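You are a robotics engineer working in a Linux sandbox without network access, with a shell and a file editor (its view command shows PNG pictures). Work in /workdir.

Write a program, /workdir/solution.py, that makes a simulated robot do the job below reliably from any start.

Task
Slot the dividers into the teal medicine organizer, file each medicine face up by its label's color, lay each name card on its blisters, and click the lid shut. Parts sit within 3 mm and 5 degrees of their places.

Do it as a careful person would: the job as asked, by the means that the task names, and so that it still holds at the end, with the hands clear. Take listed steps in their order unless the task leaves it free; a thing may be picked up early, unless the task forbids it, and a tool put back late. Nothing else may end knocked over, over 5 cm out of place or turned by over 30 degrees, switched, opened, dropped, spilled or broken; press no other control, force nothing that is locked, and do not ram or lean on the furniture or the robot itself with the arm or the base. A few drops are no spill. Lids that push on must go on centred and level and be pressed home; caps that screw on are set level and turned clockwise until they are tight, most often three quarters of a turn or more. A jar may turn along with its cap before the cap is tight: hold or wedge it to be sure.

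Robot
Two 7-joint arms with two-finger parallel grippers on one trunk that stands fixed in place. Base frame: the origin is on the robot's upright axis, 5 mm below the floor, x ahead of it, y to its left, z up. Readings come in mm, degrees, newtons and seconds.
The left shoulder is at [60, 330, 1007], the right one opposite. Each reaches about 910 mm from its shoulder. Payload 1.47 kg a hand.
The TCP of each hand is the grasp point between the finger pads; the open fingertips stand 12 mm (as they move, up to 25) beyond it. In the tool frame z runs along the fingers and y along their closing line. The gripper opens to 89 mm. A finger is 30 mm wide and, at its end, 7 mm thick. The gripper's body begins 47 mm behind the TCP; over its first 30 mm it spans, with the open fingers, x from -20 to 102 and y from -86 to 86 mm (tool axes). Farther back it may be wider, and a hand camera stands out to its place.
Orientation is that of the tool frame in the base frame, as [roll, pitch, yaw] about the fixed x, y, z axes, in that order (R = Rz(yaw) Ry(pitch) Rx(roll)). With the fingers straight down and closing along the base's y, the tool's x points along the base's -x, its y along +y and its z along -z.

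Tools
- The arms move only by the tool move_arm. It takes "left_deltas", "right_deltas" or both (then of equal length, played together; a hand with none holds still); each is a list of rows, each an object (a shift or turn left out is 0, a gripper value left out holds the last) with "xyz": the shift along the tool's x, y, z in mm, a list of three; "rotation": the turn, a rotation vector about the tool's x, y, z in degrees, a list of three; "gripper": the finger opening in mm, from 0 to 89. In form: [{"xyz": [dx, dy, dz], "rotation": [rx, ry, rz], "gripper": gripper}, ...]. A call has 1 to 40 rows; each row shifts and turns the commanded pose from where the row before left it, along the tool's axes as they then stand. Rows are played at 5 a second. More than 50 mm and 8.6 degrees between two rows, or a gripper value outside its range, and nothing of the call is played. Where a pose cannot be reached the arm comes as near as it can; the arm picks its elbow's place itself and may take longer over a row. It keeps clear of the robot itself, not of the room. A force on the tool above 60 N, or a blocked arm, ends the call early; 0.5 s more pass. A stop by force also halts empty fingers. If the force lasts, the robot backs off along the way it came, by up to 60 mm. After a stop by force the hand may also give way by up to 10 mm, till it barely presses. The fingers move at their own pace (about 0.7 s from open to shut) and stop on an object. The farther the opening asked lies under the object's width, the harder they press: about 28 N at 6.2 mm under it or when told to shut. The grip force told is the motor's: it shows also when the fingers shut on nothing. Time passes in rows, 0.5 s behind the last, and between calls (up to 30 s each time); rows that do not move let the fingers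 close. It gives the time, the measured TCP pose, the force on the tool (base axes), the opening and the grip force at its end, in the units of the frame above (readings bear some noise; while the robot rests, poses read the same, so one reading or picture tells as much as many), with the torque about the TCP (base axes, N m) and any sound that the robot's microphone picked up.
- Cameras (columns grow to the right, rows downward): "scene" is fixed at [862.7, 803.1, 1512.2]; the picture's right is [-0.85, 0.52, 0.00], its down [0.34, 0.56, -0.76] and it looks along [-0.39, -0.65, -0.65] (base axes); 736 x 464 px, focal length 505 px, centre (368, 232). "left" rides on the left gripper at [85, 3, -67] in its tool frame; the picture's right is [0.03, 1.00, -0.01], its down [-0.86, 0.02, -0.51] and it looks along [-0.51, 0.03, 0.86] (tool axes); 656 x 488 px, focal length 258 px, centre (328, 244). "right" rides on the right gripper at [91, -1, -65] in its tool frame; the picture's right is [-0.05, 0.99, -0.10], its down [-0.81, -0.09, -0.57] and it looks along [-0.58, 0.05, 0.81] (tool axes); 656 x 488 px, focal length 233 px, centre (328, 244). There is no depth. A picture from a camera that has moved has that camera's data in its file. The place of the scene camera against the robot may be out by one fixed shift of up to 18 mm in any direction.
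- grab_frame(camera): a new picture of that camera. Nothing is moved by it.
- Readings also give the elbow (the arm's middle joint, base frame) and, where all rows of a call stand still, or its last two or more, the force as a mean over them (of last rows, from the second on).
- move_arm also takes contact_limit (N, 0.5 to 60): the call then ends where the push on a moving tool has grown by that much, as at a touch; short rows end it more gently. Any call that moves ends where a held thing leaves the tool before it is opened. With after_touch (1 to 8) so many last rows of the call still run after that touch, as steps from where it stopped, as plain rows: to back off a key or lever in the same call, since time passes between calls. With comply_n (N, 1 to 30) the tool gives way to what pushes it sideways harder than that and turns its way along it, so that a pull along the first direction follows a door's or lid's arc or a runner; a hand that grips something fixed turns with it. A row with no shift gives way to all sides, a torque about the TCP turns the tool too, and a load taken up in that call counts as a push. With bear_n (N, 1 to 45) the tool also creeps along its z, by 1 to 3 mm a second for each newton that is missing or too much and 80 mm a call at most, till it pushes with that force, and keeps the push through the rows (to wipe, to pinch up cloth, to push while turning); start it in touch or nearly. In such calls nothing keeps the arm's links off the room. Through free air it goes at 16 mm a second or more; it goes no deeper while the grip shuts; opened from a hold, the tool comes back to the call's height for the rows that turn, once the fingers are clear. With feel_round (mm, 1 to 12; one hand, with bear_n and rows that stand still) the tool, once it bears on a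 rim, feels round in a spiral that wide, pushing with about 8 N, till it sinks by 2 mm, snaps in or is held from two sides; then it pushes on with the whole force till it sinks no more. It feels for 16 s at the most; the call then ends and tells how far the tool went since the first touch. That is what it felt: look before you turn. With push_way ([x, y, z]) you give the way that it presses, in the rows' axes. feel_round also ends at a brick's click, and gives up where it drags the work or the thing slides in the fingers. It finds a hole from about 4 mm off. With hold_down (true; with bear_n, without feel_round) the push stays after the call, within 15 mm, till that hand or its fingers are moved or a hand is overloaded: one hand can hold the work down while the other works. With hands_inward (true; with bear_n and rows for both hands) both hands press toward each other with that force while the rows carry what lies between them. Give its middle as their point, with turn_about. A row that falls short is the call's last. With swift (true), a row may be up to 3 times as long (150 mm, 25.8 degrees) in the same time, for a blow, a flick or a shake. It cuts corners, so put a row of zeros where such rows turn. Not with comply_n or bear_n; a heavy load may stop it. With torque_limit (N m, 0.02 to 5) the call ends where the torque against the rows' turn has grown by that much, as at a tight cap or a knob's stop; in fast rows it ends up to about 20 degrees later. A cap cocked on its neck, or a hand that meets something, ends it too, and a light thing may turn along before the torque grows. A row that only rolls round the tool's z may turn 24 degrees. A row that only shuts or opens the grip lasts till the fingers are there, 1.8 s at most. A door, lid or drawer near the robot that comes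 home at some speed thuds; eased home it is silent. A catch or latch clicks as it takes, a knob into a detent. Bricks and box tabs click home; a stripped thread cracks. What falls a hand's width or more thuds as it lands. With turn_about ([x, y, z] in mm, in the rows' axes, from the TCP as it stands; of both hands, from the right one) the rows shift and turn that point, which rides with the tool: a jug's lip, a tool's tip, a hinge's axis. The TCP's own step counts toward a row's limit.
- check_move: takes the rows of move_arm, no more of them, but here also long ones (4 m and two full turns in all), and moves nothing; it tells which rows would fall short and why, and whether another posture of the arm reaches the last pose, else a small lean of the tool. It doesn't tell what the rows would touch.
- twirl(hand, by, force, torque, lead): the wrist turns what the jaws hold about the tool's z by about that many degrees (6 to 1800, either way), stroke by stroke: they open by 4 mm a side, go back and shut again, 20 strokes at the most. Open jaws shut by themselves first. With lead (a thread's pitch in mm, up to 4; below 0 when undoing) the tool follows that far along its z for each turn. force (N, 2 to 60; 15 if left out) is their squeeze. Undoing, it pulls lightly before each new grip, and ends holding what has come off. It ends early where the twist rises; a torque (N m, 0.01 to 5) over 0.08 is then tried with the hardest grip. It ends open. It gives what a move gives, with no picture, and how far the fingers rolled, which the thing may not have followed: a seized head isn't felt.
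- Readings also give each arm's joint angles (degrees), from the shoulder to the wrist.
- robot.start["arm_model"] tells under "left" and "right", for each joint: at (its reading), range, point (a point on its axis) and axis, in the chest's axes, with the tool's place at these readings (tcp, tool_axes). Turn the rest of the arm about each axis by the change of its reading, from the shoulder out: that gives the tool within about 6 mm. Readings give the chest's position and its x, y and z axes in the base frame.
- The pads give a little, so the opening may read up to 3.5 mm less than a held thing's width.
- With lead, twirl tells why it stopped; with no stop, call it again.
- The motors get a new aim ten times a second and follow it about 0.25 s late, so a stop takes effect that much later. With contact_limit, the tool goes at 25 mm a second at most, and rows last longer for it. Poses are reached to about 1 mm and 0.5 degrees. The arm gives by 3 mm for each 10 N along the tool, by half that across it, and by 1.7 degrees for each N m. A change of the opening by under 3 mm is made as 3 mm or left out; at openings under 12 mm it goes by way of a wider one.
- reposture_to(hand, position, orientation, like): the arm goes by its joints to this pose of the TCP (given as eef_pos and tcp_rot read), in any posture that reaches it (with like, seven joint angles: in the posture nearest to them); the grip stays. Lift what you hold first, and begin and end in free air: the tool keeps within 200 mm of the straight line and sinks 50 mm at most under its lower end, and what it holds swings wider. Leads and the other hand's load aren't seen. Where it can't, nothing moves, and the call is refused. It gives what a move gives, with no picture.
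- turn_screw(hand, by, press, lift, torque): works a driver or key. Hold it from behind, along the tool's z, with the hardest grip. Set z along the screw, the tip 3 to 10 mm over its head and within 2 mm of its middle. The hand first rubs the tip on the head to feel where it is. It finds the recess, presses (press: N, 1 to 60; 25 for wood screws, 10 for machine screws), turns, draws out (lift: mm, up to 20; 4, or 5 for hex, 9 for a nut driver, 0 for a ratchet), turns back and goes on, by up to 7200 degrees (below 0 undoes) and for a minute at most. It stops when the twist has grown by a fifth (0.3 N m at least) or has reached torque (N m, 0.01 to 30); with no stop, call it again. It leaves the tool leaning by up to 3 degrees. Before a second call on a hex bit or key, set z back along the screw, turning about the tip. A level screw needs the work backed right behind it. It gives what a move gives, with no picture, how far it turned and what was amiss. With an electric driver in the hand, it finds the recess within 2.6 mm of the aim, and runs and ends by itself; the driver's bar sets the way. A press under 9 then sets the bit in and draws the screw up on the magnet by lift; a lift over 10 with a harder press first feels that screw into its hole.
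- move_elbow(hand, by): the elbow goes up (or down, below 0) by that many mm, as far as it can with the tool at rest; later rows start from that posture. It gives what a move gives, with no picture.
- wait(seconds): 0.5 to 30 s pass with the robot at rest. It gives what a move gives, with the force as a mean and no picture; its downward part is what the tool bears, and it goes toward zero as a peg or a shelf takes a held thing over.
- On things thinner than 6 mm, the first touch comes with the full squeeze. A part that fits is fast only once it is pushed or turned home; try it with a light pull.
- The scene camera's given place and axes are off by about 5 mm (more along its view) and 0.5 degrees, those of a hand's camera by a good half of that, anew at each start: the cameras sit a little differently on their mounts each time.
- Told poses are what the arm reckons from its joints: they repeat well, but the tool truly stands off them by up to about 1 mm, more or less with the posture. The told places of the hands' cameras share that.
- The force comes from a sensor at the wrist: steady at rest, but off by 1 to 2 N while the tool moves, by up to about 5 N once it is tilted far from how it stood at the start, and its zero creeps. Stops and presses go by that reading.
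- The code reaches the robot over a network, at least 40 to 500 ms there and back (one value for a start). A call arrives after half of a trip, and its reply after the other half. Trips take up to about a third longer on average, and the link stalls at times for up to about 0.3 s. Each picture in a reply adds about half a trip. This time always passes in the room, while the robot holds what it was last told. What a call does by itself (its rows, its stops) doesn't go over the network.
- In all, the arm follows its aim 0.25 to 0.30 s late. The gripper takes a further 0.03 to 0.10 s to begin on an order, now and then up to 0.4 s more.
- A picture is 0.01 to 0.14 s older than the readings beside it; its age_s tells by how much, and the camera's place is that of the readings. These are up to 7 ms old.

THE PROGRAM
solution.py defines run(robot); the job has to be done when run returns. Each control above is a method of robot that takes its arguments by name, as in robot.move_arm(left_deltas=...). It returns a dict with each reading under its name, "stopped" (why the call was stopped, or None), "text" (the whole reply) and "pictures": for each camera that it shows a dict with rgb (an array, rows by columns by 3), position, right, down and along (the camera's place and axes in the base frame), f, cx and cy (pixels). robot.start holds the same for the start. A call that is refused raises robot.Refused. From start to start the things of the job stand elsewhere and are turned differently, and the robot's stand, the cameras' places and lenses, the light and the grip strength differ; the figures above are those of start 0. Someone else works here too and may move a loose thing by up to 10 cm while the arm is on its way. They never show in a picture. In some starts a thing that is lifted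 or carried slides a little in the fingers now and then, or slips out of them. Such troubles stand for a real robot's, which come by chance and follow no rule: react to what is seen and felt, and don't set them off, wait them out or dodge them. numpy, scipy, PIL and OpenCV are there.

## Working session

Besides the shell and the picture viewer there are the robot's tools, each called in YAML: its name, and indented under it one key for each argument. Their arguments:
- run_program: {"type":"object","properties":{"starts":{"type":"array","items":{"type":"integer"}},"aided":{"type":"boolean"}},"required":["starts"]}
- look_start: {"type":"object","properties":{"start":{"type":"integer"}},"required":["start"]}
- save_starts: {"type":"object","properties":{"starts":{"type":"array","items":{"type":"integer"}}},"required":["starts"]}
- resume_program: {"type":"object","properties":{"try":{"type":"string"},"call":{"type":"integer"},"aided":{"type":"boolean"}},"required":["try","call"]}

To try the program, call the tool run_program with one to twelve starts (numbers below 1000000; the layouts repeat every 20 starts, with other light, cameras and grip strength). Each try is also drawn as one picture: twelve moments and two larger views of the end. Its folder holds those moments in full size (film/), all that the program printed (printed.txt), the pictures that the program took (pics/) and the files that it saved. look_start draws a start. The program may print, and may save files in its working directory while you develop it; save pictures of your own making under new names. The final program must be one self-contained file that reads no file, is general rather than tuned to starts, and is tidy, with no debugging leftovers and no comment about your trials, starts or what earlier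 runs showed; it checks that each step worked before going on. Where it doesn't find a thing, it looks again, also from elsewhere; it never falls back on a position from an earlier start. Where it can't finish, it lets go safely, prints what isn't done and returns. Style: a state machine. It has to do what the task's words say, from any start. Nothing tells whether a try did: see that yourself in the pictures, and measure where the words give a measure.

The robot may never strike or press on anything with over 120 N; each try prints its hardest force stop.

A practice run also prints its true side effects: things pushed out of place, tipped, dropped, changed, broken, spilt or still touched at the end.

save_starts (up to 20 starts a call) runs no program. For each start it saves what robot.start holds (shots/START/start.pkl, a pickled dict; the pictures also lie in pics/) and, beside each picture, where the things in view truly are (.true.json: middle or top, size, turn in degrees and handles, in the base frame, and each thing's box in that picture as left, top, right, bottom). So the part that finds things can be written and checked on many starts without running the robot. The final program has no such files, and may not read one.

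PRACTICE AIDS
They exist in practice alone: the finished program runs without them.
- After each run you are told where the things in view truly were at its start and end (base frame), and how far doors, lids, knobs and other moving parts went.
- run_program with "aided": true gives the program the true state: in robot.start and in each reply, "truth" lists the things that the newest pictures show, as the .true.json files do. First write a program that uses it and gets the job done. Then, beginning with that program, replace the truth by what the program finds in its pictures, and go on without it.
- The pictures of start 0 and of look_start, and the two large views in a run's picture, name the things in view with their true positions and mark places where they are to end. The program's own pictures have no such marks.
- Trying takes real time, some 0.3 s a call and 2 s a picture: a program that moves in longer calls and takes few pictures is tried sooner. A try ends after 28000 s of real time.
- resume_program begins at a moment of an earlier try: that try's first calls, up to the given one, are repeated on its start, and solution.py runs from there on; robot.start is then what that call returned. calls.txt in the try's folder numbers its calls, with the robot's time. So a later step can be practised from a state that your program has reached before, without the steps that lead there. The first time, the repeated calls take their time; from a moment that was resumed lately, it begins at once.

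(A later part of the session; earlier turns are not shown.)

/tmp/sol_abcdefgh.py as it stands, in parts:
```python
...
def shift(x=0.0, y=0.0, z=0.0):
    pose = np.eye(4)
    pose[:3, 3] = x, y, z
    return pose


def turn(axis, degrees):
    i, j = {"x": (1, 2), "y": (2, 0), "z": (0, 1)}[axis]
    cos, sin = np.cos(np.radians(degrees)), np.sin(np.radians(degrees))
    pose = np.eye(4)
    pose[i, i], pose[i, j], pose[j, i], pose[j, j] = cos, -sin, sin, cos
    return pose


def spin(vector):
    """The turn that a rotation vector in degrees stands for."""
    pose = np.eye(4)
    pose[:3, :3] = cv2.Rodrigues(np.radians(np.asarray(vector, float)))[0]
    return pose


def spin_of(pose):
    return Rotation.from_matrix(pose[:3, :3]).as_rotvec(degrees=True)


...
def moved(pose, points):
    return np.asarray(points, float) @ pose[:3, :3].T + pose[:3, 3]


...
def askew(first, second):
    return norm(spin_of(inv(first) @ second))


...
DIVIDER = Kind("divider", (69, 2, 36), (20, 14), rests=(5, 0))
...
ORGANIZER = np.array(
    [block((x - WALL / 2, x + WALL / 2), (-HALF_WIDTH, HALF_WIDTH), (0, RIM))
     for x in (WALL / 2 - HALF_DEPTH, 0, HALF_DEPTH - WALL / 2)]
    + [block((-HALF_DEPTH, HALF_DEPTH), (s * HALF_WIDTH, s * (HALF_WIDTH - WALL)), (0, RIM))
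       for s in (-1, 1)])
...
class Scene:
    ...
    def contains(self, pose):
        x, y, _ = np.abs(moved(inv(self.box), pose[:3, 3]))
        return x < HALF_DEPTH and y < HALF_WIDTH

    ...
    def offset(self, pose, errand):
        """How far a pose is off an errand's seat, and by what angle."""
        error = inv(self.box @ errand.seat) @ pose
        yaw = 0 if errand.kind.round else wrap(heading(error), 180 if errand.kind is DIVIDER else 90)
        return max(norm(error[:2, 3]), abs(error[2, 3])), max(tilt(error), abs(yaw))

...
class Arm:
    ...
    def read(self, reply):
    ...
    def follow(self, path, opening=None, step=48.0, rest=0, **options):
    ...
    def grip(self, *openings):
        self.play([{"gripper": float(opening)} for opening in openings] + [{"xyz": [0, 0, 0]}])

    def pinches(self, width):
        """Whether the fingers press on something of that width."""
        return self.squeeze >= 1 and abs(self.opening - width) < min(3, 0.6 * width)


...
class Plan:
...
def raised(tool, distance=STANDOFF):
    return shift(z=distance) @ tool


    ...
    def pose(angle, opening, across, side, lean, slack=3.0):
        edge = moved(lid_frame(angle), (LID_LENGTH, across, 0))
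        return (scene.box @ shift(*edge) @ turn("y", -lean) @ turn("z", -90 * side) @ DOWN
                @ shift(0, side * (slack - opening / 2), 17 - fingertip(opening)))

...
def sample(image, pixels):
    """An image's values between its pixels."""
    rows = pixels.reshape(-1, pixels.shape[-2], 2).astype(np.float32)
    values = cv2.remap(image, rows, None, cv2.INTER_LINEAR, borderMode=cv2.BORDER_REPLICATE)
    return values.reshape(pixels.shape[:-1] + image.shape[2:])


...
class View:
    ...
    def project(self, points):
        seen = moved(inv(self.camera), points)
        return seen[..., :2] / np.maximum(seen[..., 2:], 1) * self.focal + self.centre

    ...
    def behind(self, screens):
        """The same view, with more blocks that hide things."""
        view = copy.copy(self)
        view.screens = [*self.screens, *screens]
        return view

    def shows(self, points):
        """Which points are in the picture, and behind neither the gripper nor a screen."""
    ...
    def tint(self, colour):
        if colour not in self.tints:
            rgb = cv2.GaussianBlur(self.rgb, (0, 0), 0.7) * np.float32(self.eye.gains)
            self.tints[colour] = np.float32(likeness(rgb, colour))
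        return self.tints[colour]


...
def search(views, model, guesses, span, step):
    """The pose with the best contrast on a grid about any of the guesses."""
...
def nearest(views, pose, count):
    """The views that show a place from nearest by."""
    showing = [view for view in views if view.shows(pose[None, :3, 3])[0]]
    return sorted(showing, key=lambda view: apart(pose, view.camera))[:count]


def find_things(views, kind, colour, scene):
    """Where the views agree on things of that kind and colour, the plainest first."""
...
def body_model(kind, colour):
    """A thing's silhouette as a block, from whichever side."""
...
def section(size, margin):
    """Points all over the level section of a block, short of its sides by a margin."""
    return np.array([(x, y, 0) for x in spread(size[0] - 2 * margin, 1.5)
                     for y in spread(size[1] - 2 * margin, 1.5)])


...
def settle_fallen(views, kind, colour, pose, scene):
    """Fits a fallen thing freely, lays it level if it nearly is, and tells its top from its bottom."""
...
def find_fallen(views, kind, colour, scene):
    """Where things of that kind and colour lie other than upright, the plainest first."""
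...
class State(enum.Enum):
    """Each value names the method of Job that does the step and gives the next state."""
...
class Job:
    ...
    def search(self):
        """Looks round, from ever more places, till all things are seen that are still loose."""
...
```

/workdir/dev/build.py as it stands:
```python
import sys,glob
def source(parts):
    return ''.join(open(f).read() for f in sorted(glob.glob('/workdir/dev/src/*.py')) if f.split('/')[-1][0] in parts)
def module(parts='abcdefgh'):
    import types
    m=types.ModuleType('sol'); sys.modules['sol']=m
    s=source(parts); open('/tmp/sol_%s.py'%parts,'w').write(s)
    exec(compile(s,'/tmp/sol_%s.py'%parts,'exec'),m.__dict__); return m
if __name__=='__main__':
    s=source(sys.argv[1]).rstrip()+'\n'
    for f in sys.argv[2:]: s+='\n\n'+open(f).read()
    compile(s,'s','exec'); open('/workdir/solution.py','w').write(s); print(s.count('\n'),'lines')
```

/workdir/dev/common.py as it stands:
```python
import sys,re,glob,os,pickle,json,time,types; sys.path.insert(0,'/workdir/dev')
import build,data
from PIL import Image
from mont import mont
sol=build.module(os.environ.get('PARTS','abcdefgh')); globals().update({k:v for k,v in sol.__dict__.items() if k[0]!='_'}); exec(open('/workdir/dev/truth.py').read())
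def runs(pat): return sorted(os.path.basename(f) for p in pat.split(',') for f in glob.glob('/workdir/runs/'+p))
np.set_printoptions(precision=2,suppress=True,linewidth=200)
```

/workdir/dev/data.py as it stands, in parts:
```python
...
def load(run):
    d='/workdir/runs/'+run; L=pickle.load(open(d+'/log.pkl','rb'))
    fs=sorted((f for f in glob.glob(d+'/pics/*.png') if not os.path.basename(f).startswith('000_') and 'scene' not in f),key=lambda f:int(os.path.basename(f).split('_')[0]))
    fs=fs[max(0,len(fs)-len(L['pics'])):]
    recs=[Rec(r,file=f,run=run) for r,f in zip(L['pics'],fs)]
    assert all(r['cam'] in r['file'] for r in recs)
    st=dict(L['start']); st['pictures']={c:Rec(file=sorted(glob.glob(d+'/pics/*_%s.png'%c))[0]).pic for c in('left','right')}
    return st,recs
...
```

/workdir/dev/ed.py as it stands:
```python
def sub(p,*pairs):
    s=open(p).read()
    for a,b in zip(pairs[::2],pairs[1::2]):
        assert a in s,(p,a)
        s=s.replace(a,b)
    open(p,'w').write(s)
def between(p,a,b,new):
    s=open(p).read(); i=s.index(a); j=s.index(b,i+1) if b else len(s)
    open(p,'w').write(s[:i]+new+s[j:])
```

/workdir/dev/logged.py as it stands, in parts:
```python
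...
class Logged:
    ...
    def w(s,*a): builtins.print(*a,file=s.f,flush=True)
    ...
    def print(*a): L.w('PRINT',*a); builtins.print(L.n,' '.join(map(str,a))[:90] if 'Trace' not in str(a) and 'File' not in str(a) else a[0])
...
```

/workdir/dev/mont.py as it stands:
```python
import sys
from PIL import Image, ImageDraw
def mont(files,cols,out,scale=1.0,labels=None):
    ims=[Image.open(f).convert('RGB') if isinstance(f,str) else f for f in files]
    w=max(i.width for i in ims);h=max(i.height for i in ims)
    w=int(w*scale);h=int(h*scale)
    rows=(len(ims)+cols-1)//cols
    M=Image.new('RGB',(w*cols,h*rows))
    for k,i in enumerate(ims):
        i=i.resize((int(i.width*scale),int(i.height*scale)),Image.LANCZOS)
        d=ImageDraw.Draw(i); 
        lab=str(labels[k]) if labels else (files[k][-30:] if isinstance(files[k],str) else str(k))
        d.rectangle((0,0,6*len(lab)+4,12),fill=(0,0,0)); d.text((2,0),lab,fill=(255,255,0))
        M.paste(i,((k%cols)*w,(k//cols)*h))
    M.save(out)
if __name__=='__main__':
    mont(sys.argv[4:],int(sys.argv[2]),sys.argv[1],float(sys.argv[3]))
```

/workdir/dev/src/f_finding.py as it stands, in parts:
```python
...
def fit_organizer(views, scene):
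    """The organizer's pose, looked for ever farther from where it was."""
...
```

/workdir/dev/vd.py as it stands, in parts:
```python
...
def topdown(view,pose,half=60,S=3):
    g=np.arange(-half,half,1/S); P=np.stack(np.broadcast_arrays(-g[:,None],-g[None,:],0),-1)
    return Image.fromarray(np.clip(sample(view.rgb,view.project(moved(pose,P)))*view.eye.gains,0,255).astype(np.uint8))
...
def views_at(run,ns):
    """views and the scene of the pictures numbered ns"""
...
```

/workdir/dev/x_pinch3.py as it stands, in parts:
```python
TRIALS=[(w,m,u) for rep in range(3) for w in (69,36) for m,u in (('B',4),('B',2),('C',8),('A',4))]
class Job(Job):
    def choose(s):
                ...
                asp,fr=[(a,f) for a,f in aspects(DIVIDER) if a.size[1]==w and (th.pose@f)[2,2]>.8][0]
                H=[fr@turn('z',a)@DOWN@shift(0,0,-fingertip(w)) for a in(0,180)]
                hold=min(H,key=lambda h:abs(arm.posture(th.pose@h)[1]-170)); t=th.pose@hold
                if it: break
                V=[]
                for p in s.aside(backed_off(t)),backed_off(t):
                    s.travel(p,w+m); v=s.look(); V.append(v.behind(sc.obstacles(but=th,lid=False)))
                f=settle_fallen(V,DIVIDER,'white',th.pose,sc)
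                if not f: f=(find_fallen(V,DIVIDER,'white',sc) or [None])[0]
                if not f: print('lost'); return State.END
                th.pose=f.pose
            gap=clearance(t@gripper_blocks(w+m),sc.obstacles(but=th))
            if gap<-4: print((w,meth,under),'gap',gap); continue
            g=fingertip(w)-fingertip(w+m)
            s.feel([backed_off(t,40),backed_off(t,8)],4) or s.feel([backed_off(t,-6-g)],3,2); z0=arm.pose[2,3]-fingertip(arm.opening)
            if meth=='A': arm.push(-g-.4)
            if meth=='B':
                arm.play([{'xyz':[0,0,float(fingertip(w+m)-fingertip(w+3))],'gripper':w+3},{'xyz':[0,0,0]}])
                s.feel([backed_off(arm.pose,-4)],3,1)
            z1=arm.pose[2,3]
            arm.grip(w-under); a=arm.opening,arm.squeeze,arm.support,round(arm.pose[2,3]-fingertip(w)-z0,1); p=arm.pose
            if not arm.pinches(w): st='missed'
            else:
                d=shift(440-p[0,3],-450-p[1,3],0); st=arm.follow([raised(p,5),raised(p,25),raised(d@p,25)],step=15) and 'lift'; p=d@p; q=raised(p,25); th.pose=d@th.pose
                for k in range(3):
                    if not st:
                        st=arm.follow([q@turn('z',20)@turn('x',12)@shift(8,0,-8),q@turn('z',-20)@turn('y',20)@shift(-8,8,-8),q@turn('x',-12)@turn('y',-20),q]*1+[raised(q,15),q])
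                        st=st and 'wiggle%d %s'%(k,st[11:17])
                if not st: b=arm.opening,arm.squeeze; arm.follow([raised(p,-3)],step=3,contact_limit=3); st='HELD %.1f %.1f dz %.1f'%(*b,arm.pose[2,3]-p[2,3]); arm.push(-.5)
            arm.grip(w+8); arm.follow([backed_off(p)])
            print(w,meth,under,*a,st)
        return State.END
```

View /workdir/tmp/m.png

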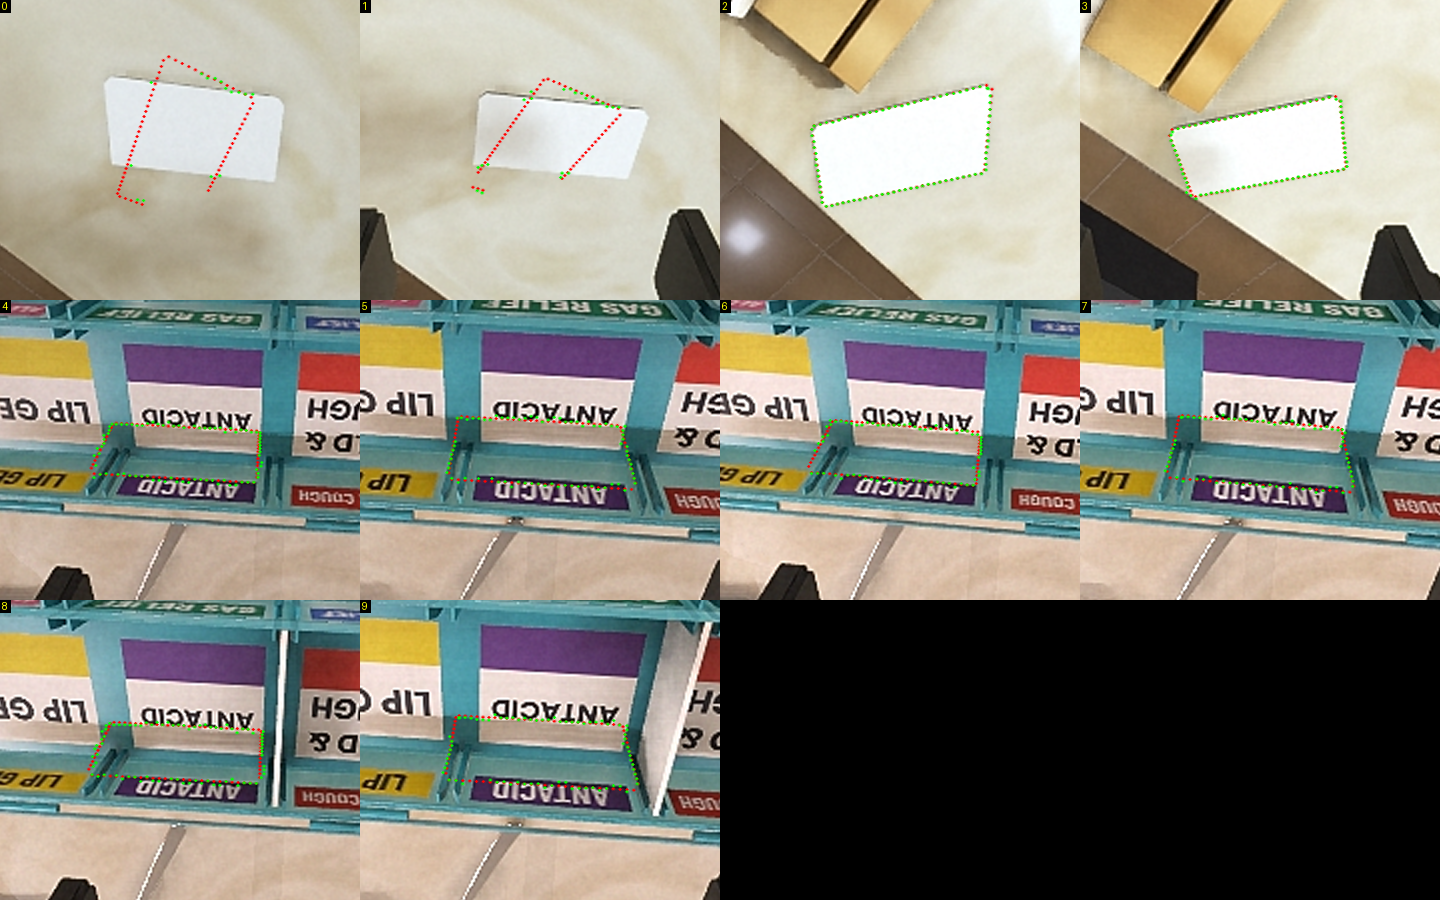

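```bash
cd /workdir/dev && sed -n '/^def thing_model/,$p' src/f_finding.py; cat > t_ribs.py <<'E'
from vd import *
ims=[]
for n,(u,v) in ((754,(0,-37.75)),(754,(0,37.75)),(650,(-73,37.75)),(650,(-73,-37.75))):
    V,sc,r=views_at('018_start308',[n]); B=fit_organizer(V,sc).pose
    for z in (38,42):
        im=np.array(topdown(V[0],B@shift(u,v,z),15,12))
        for k in range(0,360,60): im[k,::4]=255,0,0; im[::4,k]=255,0,0
        ims.append(Image.fromarray(im))
mont(ims,4,'/workdir/tmp/m.png',1)
E
python3 t_ribs.py
```

```text
def thing_model(kind, colour):
    top = shift(z=kind.size[2] / 2)
    if kind is BUNDLE:
        return Model([Patch(colour, turn("z", 1.5) @ shift(x, y, 7.7), (9, 9), round=True)
                      for x in (-16, 0, 16) for y in (-8, 8)])
    if kind is DIVIDER:
        faces = [(top, 69, (0, 2))] + [
            (turn("z", side) @ shift(34.5, 0, 2.5) @ turn("y", 90), 31, (0,)) for side in (0, 180)]
        return Model([Patch("white line", frame, (length, 2), spacing=spacing, sides=sides)
                      for frame, length, ends in faces
                      for spacing, sides in ((2.5, (1, 3)), (0.5, ends))])
    if kind is CARD:
        return Model([Patch(colour, top, kind.size[:2])])
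    size = np.subtract(kind.size, 1.8 * kind.round)
    return Model([Patch(colour, top, size, kind.round), Patch(ANY, top, size[:2], kind.round)])


def blobs(mask, gap):
    """The pixels of a mask's areas, largest first; gaps of some pixels don't part them."""
    groups = cv2.connectedComponents(cv2.dilate(np.uint8(mask), disc(gap)))[1] * mask
    sizes = np.bincount(groups.ravel())[1:]
    return [np.argwhere(groups == i + 1)[:, ::-1] for i in np.argsort(-sizes)[:12] if sizes[i] > 60]


def strokes(view):
    """The ends of the thin white lines in a picture."""
    mask = np.uint8(view.tint("white line") > 0.4)
    lines = cv2.HoughLinesP(mask, 1, np.pi / 180, 25, minLineLength=25, maxLineGap=2)
    return [] if lines is None else list(lines.reshape(-1, 2, 2))


def footprint(view, pixels, height):
    """The level pose, length and width of the rectangle round pixels that lie at a height."""
    (x, y), (a, b), angle = cv2.minAreaRect(np.float32(view.lift(pixels, height)[:, :2]))
    return level(x, y, height, angle + 90 * (a < b)), max(a, b), min(a, b)


def find_organizer(view):
    """The organizer's pose from one picture; its size there tells how far below it stands."""
    model, best = organizer_model(Scene()), Fit(None, 0, 0)
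    teal = binary_fill_holes(binary_closing(view.tint("teal") > 0.5, disc(5)))
    for pixels in blobs(binary_opening(teal, disc(11)), 1)[:2]:
        drop = 100 * 245 / footprint(view, pixels, view.camera[2, 3] - 100)[1]
        for side in (-90, 90):
            guesses = [footprint(view, pixels, view.camera[2, 3] - drop * scale)[0]
                       @ level(0, 0, -RIM / 2, side + angle)
                       for scale in (0.84, 0.92, 1, 1.08) for angle in (-7, 0, 7)]
            pose = search([view], model, guesses, 30, 6)
            fit = refine([view], model, pose, rise=60, reaches=(10, 7, 4, 2.5))
            if fit.share > 0.6 and fit.count > max(best.count, 120):
                best = fit
    return best


def fit_organizer(views, scene):
    """The organizer's pose, looked for ever farther from where it was."""
    model = organizer_model(scene)
    fits = []
    for span, step, angles in ((9, 3, (0,)), (30, 5, (-6, 0, 6)), (120, 6, range(-30, 31, 6))):
        pose = search(views, model, [scene.box @ turn("z", a) for a in angles], span, step)
        fits.append(refine(views, model, pose, rise=2.0 * (scene.lid > 60)))
        if fits[-1].share > 0.75 and fits[-1].count > 100:
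            break
    return max(fits, key=lambda fit: fit.share * fit.count)


def lid_angle(views, box):
    angles, model = np.arange(80, 150, 1.0), lid_model()
    ratings = [contrast(views, model, box @ lid_frame(angle), 4)[0] for angle in angles]
    return angles[np.convolve(ratings, (1, 2, 1), "same").argmax()]


def read_labels(view, box):
    """Each colour's compartment, by the floor labels; None if one of them is not plain."""
    cells = list(itertools.product(ROWS, COLUMNS))
    bands = moved(box, [[(x - 7 + a, y + b, FLOOR) for a in spread(5, 1) for b in spread(40, 2)]
                        for x, y in cells])
    match = np.array([sample(view.tint(colour), view.project(bands)).mean(axis=1)
                      for colour in MEDICINES])
    colours, places = linear_sum_assignment(-match)
    if match[colours, places].min() > 0.4:
        return {colour: cells[place] for colour, place in zip(MEDICINES, places)}
    return None


def fit_thing(views, kind, colour, guesses, span=8, sweep=12):
    """The best fit for a thing within span mm and sweep degrees of any of the guesses."""
    model = thing_model(kind, colour)
    step, angle = (1.5, 2.5) if kind is DIVIDER else (2.5, 7.5)
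    angles = [0] if kind.round else spread(2 * sweep + angle, angle)
    guesses = [guess @ turn("z", angle) for guess in guesses for angle in angles]
    return refine(views, model, search(views, model, guesses, span, step), reaches=(6, 4, 2.5))


def sightings(view, kind, colour, height):
    """Poses at which one picture seems to show a thing whose middle is at a height."""
    guesses = []
    for pixels in strokes(view) if kind is DIVIDER else blobs(view.tint(colour) > 0.5, 11):
        pose, length, width = footprint(view, pixels, height + kind.size[2] / 2 * (kind is DIVIDER))
        pose[2, 3] = height
        if (0.55 < length / kind.size[0] < 3 and width > 0.4 * kind.size[1] - 1
                and apart(pose, view.camera) < SIGHT
                and not any(apart(pose, other) < 6 for other in guesses)):
            guesses.append(pose)
            span = max(10, abs(length - kind.size[0]) / 2)
            fit = fit_thing([view], kind, colour, [pose], span, 3 if kind is DIVIDER else 90)
            if fit.share > 0.4:
                yield fit.pose


def settle(views, kind, colour, pose, scene):
    """Fits a thing with its height free, and sets it on the rest that this height tells."""
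    model = thing_model(kind, colour)
    fit = refine(views, model, pose, rise=15, reaches=(6, 4, 2.5))
    rests = (FLOOR,) if scene.contains(fit.pose) else kind.rests
    gap = min((scene.counter + rest + kind.size[2] / 2 - fit.pose[2, 3] for rest in rests), key=abs)
    ray = fit.pose[:3, 3] - views[0].camera[:3, 3]
    resting = refine(views, model, shift(*ray * gap / ray[2]) @ fit.pose, reaches=(4, 2.5))
    fit = vetted(views, model, (resting if abs(gap) < 3.5 or resting.share > fit.share - 0.1 else fit).pose)
    plain = fit.share > (0.62 if kind is DIVIDER else 0.42) and fit.count > 50
    walls = scene.box @ np.array([*ORGANIZER, HINGE @ block((-4, 6), (-115, 115), (-43, 0))])
    return fit if plain and clearance(fit.pose, walls) > 3 else None


def measure(views, thing, scene):
    """A thing's fit in close views, if even the last of them shows it about where it was."""
    rough = fit_thing(views, thing.kind, thing.colour, [thing.pose])
    fit = settle(views, thing.kind, thing.colour, rough.pose, scene)
    if not fit or refine(views[-1:], thing_model(thing.kind, thing.colour), fit.pose).share < 0.25:
        return None
    if thing.kind.round:
        fit.pose[:3, :3] = thing.pose[:3, :3]
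    return fit


def nearest(views, pose, count):
    """The views that show a place from nearest by."""
    showing = [view for view in views if view.shows(pose[None, :3, 3])[0]]
    return sorted(showing, key=lambda view: apart(pose, view.camera))[:count]


def find_things(views, kind, colour, scene):
    """Where the views agree on things of that kind and colour, the plainest first."""
    found = []
    for view in views:
        for pose in sightings(view, kind, colour, scene.counter + kind.rests[0] + kind.size[2] / 2):
            near = nearest(views, pose @ shift(z=kind.size[2] / 2), 3)
            fit = len(near) > 1 and settle(near, kind, colour, pose, scene)
            if fit:
                found.append((fit.rating, fit.pose))
    things = []
    for rating, pose in sorted(found, key=lambda option: -option[0]):
        plain = rating > (0.38 if kind is DIVIDER else 0.14)
        if plain and all(apart(pose, thing.pose) > 18 for thing in things):
            yaw = heading(inv(scene.box) @ pose) + 90
            things.append(Thing(kind, colour, pose @ turn("z", wrap(yaw, 180) - yaw)))
    return things


def find_holder(views, scene):
    """The dividers' holder, under those that stand in it or where it was; None if not seen."""
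    dividers = [thing.pose for thing in scene.loose(DIVIDER)]
    guesses = [thing.pose for thing in scene.loose(HOLDER)] + [
        level(*pose[:2, 3], scene.counter + HOLDER.size[2] / 2, heading(pose) + 90) @ shift(slot)
        for pose in dividers if tilt(pose) < 5 for slot in (-48, -16, 16, 48)]
    views = [view.behind([pose @ swollen(DIVIDER.block, 1) for pose in dividers]) for view in views]
    fits = [fit_thing(near, HOLDER, "wood", [guess], sweep=0)
            for guess in guesses if (near := nearest(views, guess, 3))]
    fit = max((fit for fit in fits if fit.share > 0.45), key=lambda fit: fit.share, default=None)
    return fit and Thing(HOLDER, "wood", fit.pose)
```

View /workdir/tmp/m.png

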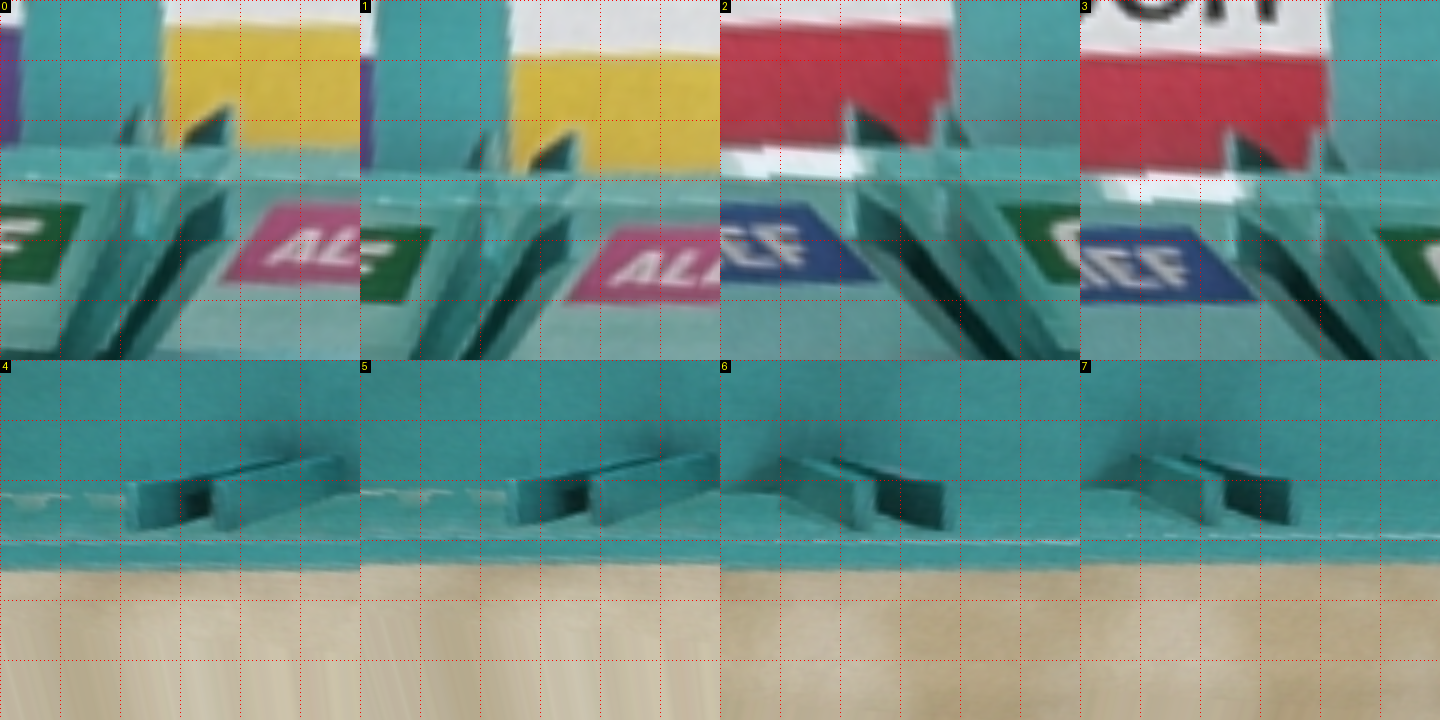

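```bash
cd /workdir; python3 - <<'E'
import sys; sys.path.insert(0,'dev')
from ed import *
sub('dev/x_pinch3.py',"for rep in range(3) for w in (69,36) for m,u in (('B',4),('B',2),('C',8),('A',4))]",
"for rep in range(8) for w in (69,36) for m,u in (('B',1),('B',4))]; RES=collections.defaultdict(list)",
"if not f: f=(find_fallen(V,DIVIDER,'white',sc) or [None])[0]",
"if not f: f=settle_fallen(V,DIVIDER,'white',search(V,body_model(DIVIDER,''),[th.pose@turn('y',a) for a in range(-90,90,6)],40,3),sc)",
"print('lost'); return State.END","print('lost',*[(k,v) for k,v in RES.items()]); return State.END",
"arm.grip(w-under); a=","arm.grip(w-2,w+3,w-1) if under==1 else arm.grip(w-under); a=",
"if not arm.pinches(w): st='missed'","if 0: st='missed'",
"print(w,meth,under,*a,st)\n","RES[w,under].append('%.0f%s'%(a[1],st[0]+st[6:7]*(st[0]=='w'))); s.robot.w('RES',w,under,*a,st)\n        for k,v in RES.items(): print(k,*v)\n",
"440-p[0,3],-450-p[1,3]","440-p[0,3],-430-p[1,3]")
E
python3 dev/resume.py 018_start309 93 CHOOSE dev/x_pinch3.py
```

```text
2033 lines
```

resume_program:
  try: "018_start309"
  call: 93

```text
start 309: the program ran to its end; ended at 1649 s after 579 calls; force stops 0; side effects: none; picture: runs/022_start309/film.png
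truly, at the start (base frame, mm): teal medicine organizer middle [430.0, -10.0, 844.0], turned -87.0 degrees; white divider middle [384.0, -173.0, 846.0], turned 98.0 degrees; white divider middle [389.0, -205.0, 846.0], turned 98.0 degrees; white divider middle [393.0, -236.0, 846.0], turned 98.0 degrees; white divider middle [398.0, -268.0, 846.0], turned 98.0 degrees; cold and cough carton middle [477.0, 166.0, 835.0], turned -10.0 degrees; antacid tub middle [376.0, 195.0, 839.0], turned -144.0 degrees; lip gel pot middle [362.0, 307.0, 835.0], turned -78.0 degrees; blue blister bundle middle [551.0, 355.0, 834.0], turned 73.0 degrees; cramp relief card middle [529.0, -345.0, 838.0], turned -85.0 degrees; green blister bundle middle [376.0, 373.0, 834.0], turned -109.0 degrees; gas relief card middle [516.0, -192.0, 838.0], turned -85.0 degrees; pink blister bundle middle [474.0, 242.0, 834.0], turned 90.0 degrees; allergy relief card middle [523.0, -268.0, 838.0], turned -85.0 degrees; divider holder middle [391.0, -221.0, 831.0], turned -82.0 degrees; teal medicine organizer lid middle [551.0, -5.0, 934.0], turned to 122.0 degrees (shut 0.0, open 122.0)
truly, at the end (base frame, mm): teal medicine organizer middle [430.0, -10.0, 844.0], turned -87.0 degrees; white divider middle [384.0, -173.0, 846.0], turned 98.0 degrees; white divider middle [389.0, -205.0, 846.0], turned 98.0 degrees; white divider middle [393.0, -235.0, 846.0], turned 98.0 degrees; white divider middle [439.0, -430.0, 824.0], turned 83.0 degrees; cold and cough carton middle [477.0, 166.0, 835.0], turned -10.0 degrees; antacid tub middle [376.0, 195.0, 839.0], turned -144.0 degrees; lip gel pot middle [362.0, 307.0, 835.0], turned -78.0 degrees; blue blister bundle middle [551.0, 355.0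, 834.0], turned 73.0 degrees; cramp relief card middle [529.0, -345.0, 838.0], turned -85.0 degrees; green blister bundle middle [376.0, 373.0, 834.0], turned -109.0 degrees; gas relief card middle [516.0, -192.0, 838.0], turned -85.0 degrees; pink blister bundle middle [474.0, 242.0, 834.0], turned 90.0 degrees; allergy relief card middle [523.0, -268.0, 838.0], turned -85.0 degrees; card rest middle [523.0, -268.0, 830.0], turned -85.0 degrees; divider holder middle [391.0, -221.0, 831.0], turned -82.0 degrees
truly, parts that move: teal medicine organizer lid turns from 0 (shut) to 122 (open) degrees: 122 at the start, 122 to 122 on the way, 122 at the end
576 (69, 1) 22H 2H 2H 2H 2H 2H 20H 2H
576 (69, 4) 20H 20H 20w1 20H 20w0 20H 21w1 20w1
576 (36, 1) 1H 2H 1H 2H 2H 2H 2H 2H
576 (36, 4) 6w2 20w1 21H 20H 20H 20w2 19w0 20H
576 Not done: white divider, white divider, white divider, white divider, red carton, purple t
```

```bash
cd /workdir; grep "RES .. 1" runs/022_start309/log.txt; cat dev/t_hand.py
```

```text
RES 69 1 69.1 21.8 2.9 -0.2 HELD 69.1 20.8 dz 0.4
RES 36 1 36.0 1.2 0.2 -0.1 HELD 35.2 0.0 dz 1.9
RES 69 1 69.1 2.3 2.6 -0.7 HELD 68.0 0.0 dz 2.4
RES 36 1 36.0 2.1 0.2 0.2 HELD 36.0 2.5 dz -0.4
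RES 69 1 69.1 2.5 2.2 -0.4 HELD 68.0 0.0 dz 2.0
RES 36 1 36.0 1.4 0.3 0.2 HELD 36.0 1.6 dz 0.0
RES 69 1 69.1 2.1 2.4 -0.5 HELD 68.4 0.2 dz 2.0
RES 36 1 36.0 1.7 0.1 0.3 HELD 36.0 1.3 dz 0.0
RES 69 1 69.1 2.3 2.1 -0.5 HELD 68.0 0.1 dz 2.0
RES 36 1 36.0 1.8 0.0 -0.1 HELD 36.0 2.1 dz -0.1
RES 69 1 69.1 1.8 2.3 -0.3 HELD 69.1 1.9 dz -0.2
RES 36 1 36.0 1.9 -0.1 -0.1 HELD 36.0 2.4 dz 0.1
RES 69 1 69.1 20.3 3.4 -0.1 HELD 69.1 20.6 dz -0.2
RES 36 1 36.0 1.8 -0.4 -0.2 HELD 36.0 0.9 dz 0.2
RES 69 1 69.1 2.0 1.7 -0.4 HELD 68.0 0.1 dz 2.1
RES 36 1 36.0 1.8 -0.3 0.1 HELD 36.0 2.1 dz 0.3
from t_plan import *
def dr(arms,th,sc,e):
    for i in range(3):
        try: a,(p,q)=plan_drag(arms,th,sc)
        except Setback: return ' NODRAG'
        th.pose=q@inv(p)@th.pose
        if plan_errand(arms,th,e,sc): return ' drag%d'%(i+1)
    return ' STUCK'
def two(s):
    arms,sc=setup(s); rng=np.random.default_rng(s); out=[]; t0=time.time()
    D=[t for t in sc.things if t.kind is DIVIDER]; k=rng.integers(4)
    for t,e in zip(D[:k],sc.errands): sc.things.remove(t); e.done=True
    th=D[k]; e=sc.errands[k]
    for inside in (0,0,0,1,1,1):
        while True:
            p=(rng.uniform(-70,70),rng.uniform(-110,110),5) if inside else (rng.uniform(-110,40),rng.uniform(-350,-120),1)
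            th.pose=sc.box@level(*p,rng.uniform(0,360))@turn('x',90)
            if clearance(th.pose@DIVIDER.block,sc.obstacles(th))>.5: break
        P=plan_errand(arms,th,e,sc)
        out.append(('(%d %d %d) NONE'%(*p[:2],heading(inv(sc.box)@th.pose)%180)+dr(arms,th,sc,e) if not P else ' c%.0f n%d w%d l%d'%(P.cost,len(P.grips),P.grips[0].width,tilt(th.pose@P.grips[0].hold@DOWN))))
    return '%d %.1fs '%(s,time.time()-t0)+' | '.join(out)
print('\n'.join(Pool(2).map(two,range(12))))
```

```bash
cd /workdir; python3 - <<'E'
import re
t=open('runs/022_start309/log.txt').read()
for b in t.split('RES ')[:-1]:
    L=re.findall(r'\n *\d+ +(\S+) r n(\d+) +\S+ \S+ (\S+) .*\| g ([\d. ]*) o (\S+) (\S+)(.*)',b)
    i=max(k for k,l in enumerate(L) if l[3].strip().split(' ')[-1] in('68.0','35.0','65.0','32.0'))
    print(L[i][3],'|',' '.join('%s/%s%s'%(l[4],l[5],'!'+l[6].split('row ')[1][:2] if 'left the' in l[6] else '') for l in L[i:i+5] if not l[3].strip() or l is L[i]))
E
```

```text
67.0 72.0 68.0 | 69.1/21.8 69.1/20.8 69.1/21.0 69.1/20.8 69.1/20.8
65.0 | 69.1/19.5 69.1/20.0 69.1/20.3 69.1/19.8 69.1/20.0
34.0 39.0 35.0 | 36.0/1.2 36.0/1.4 36.0/0.0 36.0/0.9 35.2/0.0
32.0 | 36.0/5.7 36.0/5.5 36.0/6.0 36.0/5.2 32.4/0.1!16
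67.0 72.0 68.0 | 69.1/2.3 69.1/2.2 69.1/1.9 68.0/0.0 68.0/0.0
65.0 | 69.1/19.9 69.1/19.8 69.1/19.5 69.1/19.7 69.1/19.6
34.0 39.0 35.0 | 36.0/2.1 36.0/1.8 36.0/2.2 36.0/2.5 36.0/2.5
32.0 | 36.0/19.5 36.0/19.6 36.0/20.4 31.9/0.0!3 
67.0 72.0 68.0 | 69.1/2.5 69.1/2.4 69.1/2.2 68.0/0.1 68.0/0.0
65.0 | 69.1/19.7 69.1/20.0 69.1/19.1 64.0/0.1!11
34.0 39.0 35.0 | 36.0/1.4 36.0/1.0 36.0/1.9 36.0/2.1 36.0/1.6
32.0 | 36.0/20.9 36.0/20.2 36.0/19.5 36.0/19.9 36.0/19.5
67.0 72.0 68.0 | 69.1/2.1 69.1/1.8 69.1/2.0 68.4/0.0 68.4/0.2
65.0 | 69.1/19.5 69.1/19.5 69.1/19.7 69.1/20.1 69.1/19.9
34.0 39.0 35.0 | 36.0/1.7 36.0/1.5 36.0/1.6 36.0/1.5 36.0/1.3
32.0 | 36.0/19.7 36.0/19.7 36.0/19.2 36.0/19.8 36.0/19.7
67.0 72.0 68.0 | 69.1/2.3 69.1/2.2 69.1/2.0 68.0/0.1 68.0/0.1
65.0 | 69.1/19.8 69.1/19.1 65.2/0.1!14 77.2/0.1
34.0 39.0 35.0 | 36.0/1.8 36.0/1.7 36.0/2.1 36.0/1.8 36.0/2.1
32.0 | 36.0/20.1 36.0/19.0 36.0/18.8 35.5/18.8 36.0/19.2
67.0 72.0 68.0 | 69.1/1.8 69.1/2.1 69.1/1.5 69.1/1.2 69.1/1.9
65.0 | 69.1/20.4 69.1/19.5 69.1/20.5 69.1/20.1 69.1/19.7
34.0 39.0 35.0 | 36.0/1.9 36.0/2.3 36.0/2.3 36.0/2.6 36.0/2.4
32.0 | 35.5/20.2 36.0/20.0 35.5/19.6 36.0/19.7 31.6/0.1!9 
67.0 72.0 68.0 | 69.1/20.3 69.1/20.6 69.1/20.5 69.1/20.7 69.1/20.6
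65.0 | 69.1/21.1 69.1/20.4 69.1/20.6 65.2/0.1!8 
34.0 39.0 35.0 | 36.0/1.8 36.0/1.4 36.0/1.2 36.0/1.5 36.0/0.9
32.0 | 36.0/19.4 36.0/19.1 31.6/0.0!10 43.6/0.0
67.0 72.0 68.0 | 69.1/2.0 69.1/2.2 69.1/2.2 68.0/0.0 68.0/0.1
65.0 | 69.1/20.3 69.1/19.9 69.1/19.3 65.2/0.0!13
34.0 39.0 35.0 | 36.0/1.8 36.0/2.2 36.0/2.2 36.0/2.2 36.0/2.1
32.0 | 36.0/20.0 36.0/20.3 36.0/19.3 36.0/19.6 36.0/19.8
```

```bash
cd /workdir; python3 - <<'E'
import sys; sys.path.insert(0,'dev')
from ed import *
sub('dev/x_pinch3.py',"for rep in range(8) for w in (69,36) for m,u in (('B',1),('B',4))]",
"for rep in range(6) for w in (69,36) for m,u in (('B',4.1),('B',30))]",
"st=arm.follow([q@turn('z',20)@turn('x',12)@shift(8,0,-8),q@turn('z',-20)@turn('y',20)@shift(-8,8,-8),q@turn('x',-12)@turn('y',-20),q]*1+[raised(q,15),q])",
"""W=[q,q@turn('z',20)@turn('x',12)@shift(8,0,-8),q@turn('z',-20)@turn('y',20)@shift(-8,8,-8),q@turn('x',-12)@turn('y',-20),q,raised(q,15),q]
                        if under<5: W=[q]+[a_@shift(*(inv(a_)@b_)[:3,3]*f_)@spin(spin_of(inv(a_)@b_)*f_) for a_,b_ in zip(W,W[1:]) for f_ in (1-np.cos(np.linspace(0,np.pi,int(askew(a_,b_)/3)+4)[1:]))/2]
                        st=arm.follow(W[1:]) or (arm.squeeze<1 and 'silent')""")
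E
python3 dev/resume.py 018_start309 93 CHOOSE dev/x_pinch3.py
```

```text
2035 lines
```

resume_program:
  try: "018_start309"
  call: 93

```text
start 309: the program ran to its end; ended at 1485 s after 453 calls; force stops 0; side effects: none; picture: runs/023_start309/film.png
truly, at the start (base frame, mm): teal medicine organizer middle [430.0, -10.0, 844.0], turned -87.0 degrees; white divider middle [384.0, -173.0, 846.0], turned 98.0 degrees; white divider middle [389.0, -205.0, 846.0], turned 98.0 degrees; white divider middle [393.0, -236.0, 846.0], turned 98.0 degrees; white divider middle [398.0, -268.0, 846.0], turned 98.0 degrees; cold and cough carton middle [477.0, 166.0, 835.0], turned -10.0 degrees; antacid tub middle [376.0, 195.0, 839.0], turned -144.0 degrees; lip gel pot middle [362.0, 307.0, 835.0], turned -78.0 degrees; blue blister bundle middle [551.0, 355.0, 834.0], turned 73.0 degrees; cramp relief card middle [529.0, -345.0, 838.0], turned -85.0 degrees; green blister bundle middle [376.0, 373.0, 834.0], turned -109.0 degrees; gas relief card middle [516.0, -192.0, 838.0], turned -85.0 degrees; pink blister bundle middle [474.0, 242.0, 834.0], turned 90.0 degrees; allergy relief card middle [523.0, -268.0, 838.0], turned -85.0 degrees; divider holder middle [391.0, -221.0, 831.0], turned -82.0 degrees; teal medicine organizer lid middle [551.0, -5.0, 934.0], turned to 122.0 degrees (shut 0.0, open 122.0)
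truly, at the end (base frame, mm): teal medicine organizer middle [430.0, -10.0, 844.0], turned -87.0 degrees; white divider middle [384.0, -173.0, 846.0], turned 98.0 degrees; white divider middle [389.0, -205.0, 846.0], turned 98.0 degrees; white divider middle [393.0, -235.0, 846.0], turned 98.0 degrees; white divider middle [440.0, -431.0, 824.0], turned 75.0 degrees; cold and cough carton middle [477.0, 166.0, 835.0], turned -10.0 degrees; antacid tub middle [376.0, 195.0, 839.0], turned -144.0 degrees; lip gel pot middle [362.0, 307.0, 835.0], turned -78.0 degrees; blue blister bundle middle [551.0, 355.0, 834.0], turned 73.0 degrees; cramp relief card middle [529.0, -345.0, 838.0], turned -85.0 degrees; green blister bundle middle [376.0, 373.0, 834.0], turned -109.0 degrees; gas relief card middle [516.0, -192.0, 838.0], turned -85.0 degrees; pink blister bundle middle [474.0, 242.0, 834.0], turned 90.0 degrees; allergy relief card middle [523.0, -268.0, 838.0], turned -85.0 degrees; card rest middle [523.0, -268.0, 830.0], turned -85.0 degrees; softgel blister middle [626.0, -537.0, 827.0], turned -114.0 degrees
truly, parts that move: teal medicine organizer lid turns from 0 (shut) to 122 (open) degrees: 122 at the start, 122 to 122 on the way, 122 at the end
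450 (69, 4.1) 21H 21w1 21H 21H 20H 20H
450 (69, 30) 21w1 21H 21w2 21H 21H 21H
450 (36, 4.1) 6w0 19w0 20w2 20w2 20H 6H
450 (36, 30) 21w0 21w1 21H 21H 21w1 21H
450 Not done: white divider, white divider, white divider, white divider, red carton, purple t
```

```bash
cd /workdir/dev; cat > t_fill.py <<'E'
from vd import *
from multiprocessing import Pool
def groups(run):
    recs=load(run)[1]; G=[]
    for k,g in itertools.groupby(recs,lambda r:r['state']):
        if k in('search','survey'): G.append([r['n'] for r in g][:12])
    return G
def one(a):
    run,ns=a; V,sc,r=views_at(run,ns); st,recs=load(run)
    for v,n in zip(V,ns): v.eye.mount,v.eye.gains=recs[-1]['eyes'][v.eye.arm.name]
    V=[v.behind(sc.box@ORGANIZER) for v in V]; fr,size=DIVIDER.broadside; o=[]
    for t in find_things(V,DIVIDER,'white',sc):
        P=moved(t.pose@fr,section(size,3)); P=P[P[:,2]>t.pose[2,3]-3]
        F=sorted((sample(v.tint('blank'),v.project(P[s])).mean() for v in nearest(V,t.pose@shift(z=18),6) if (s:=v.shows(P)).sum()>50),reverse=True)
        b=moved(inv(sc.box),t.pose[:3,3]); slot=min(sc.offset(t.pose,e)[0] for e in sc.errands[:4])<5
        o.append(('S' if slot else 'IN(%d %d)'%(b[0],b[1]) if sc.contains(t.pose) else 'h')+'%.2f'%F[0])
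    return run[-3:]+' '+' '.join(o)
if __name__=='__main__':
    cv2.setNumThreads(1); C=[(r,g) for r in runs('018_*,017_*') for g in groups(r)[:5]]
    print('\n'.join(Pool(2).map(one,C,1)))
E
time python3 t_fill.py
```

```text
305 h0.14 h0.07 h0.36 h0.08
306 h0.56 h0.65 h0.03 h0.37
306 h0.34 h0.43 h0.24
306 h0.47 h0.44 h0.42
306 h0.64 h0.59 h0.19
306 h0.33 h0.43 h0.24
307 h0.76 h0.54 h0.18 h0.13
307 h0.26 h0.34 h0.40 h0.75
307 h0.43 h0.46 h0.45
307 h0.19 h0.51 h0.14
308 h0.60 h0.39 h0.29 h0.04
308 h0.38 h0.19 h0.12 IN(59 7)0.31
308 h0.34 h0.18 h0.20
308 h0.60 h0.43 h0.33
308 h0.38 h0.21 h0.14 IN(61 8)0.25
309 h0.67 h0.48 h0.33 h0.48
309 h0.17 h0.33 IN(56 -10)0.21 h0.09 IN(56 12)0.21
309 h0.24 h0.58 h0.63
309 h0.35 h0.55 h0.31
309 h0.12 h0.48 h0.54
310 h0.34 h0.14 h0.62 h0.14
310 S0.45 h0.35 S0.34
310 S0.36 h0.34 S0.43
310 h0.55 S0.55 S0.46
310 S0.45 h0.38 S0.34
real	4m26.372s
user	8m30.557s
sys	0m1.545s
```

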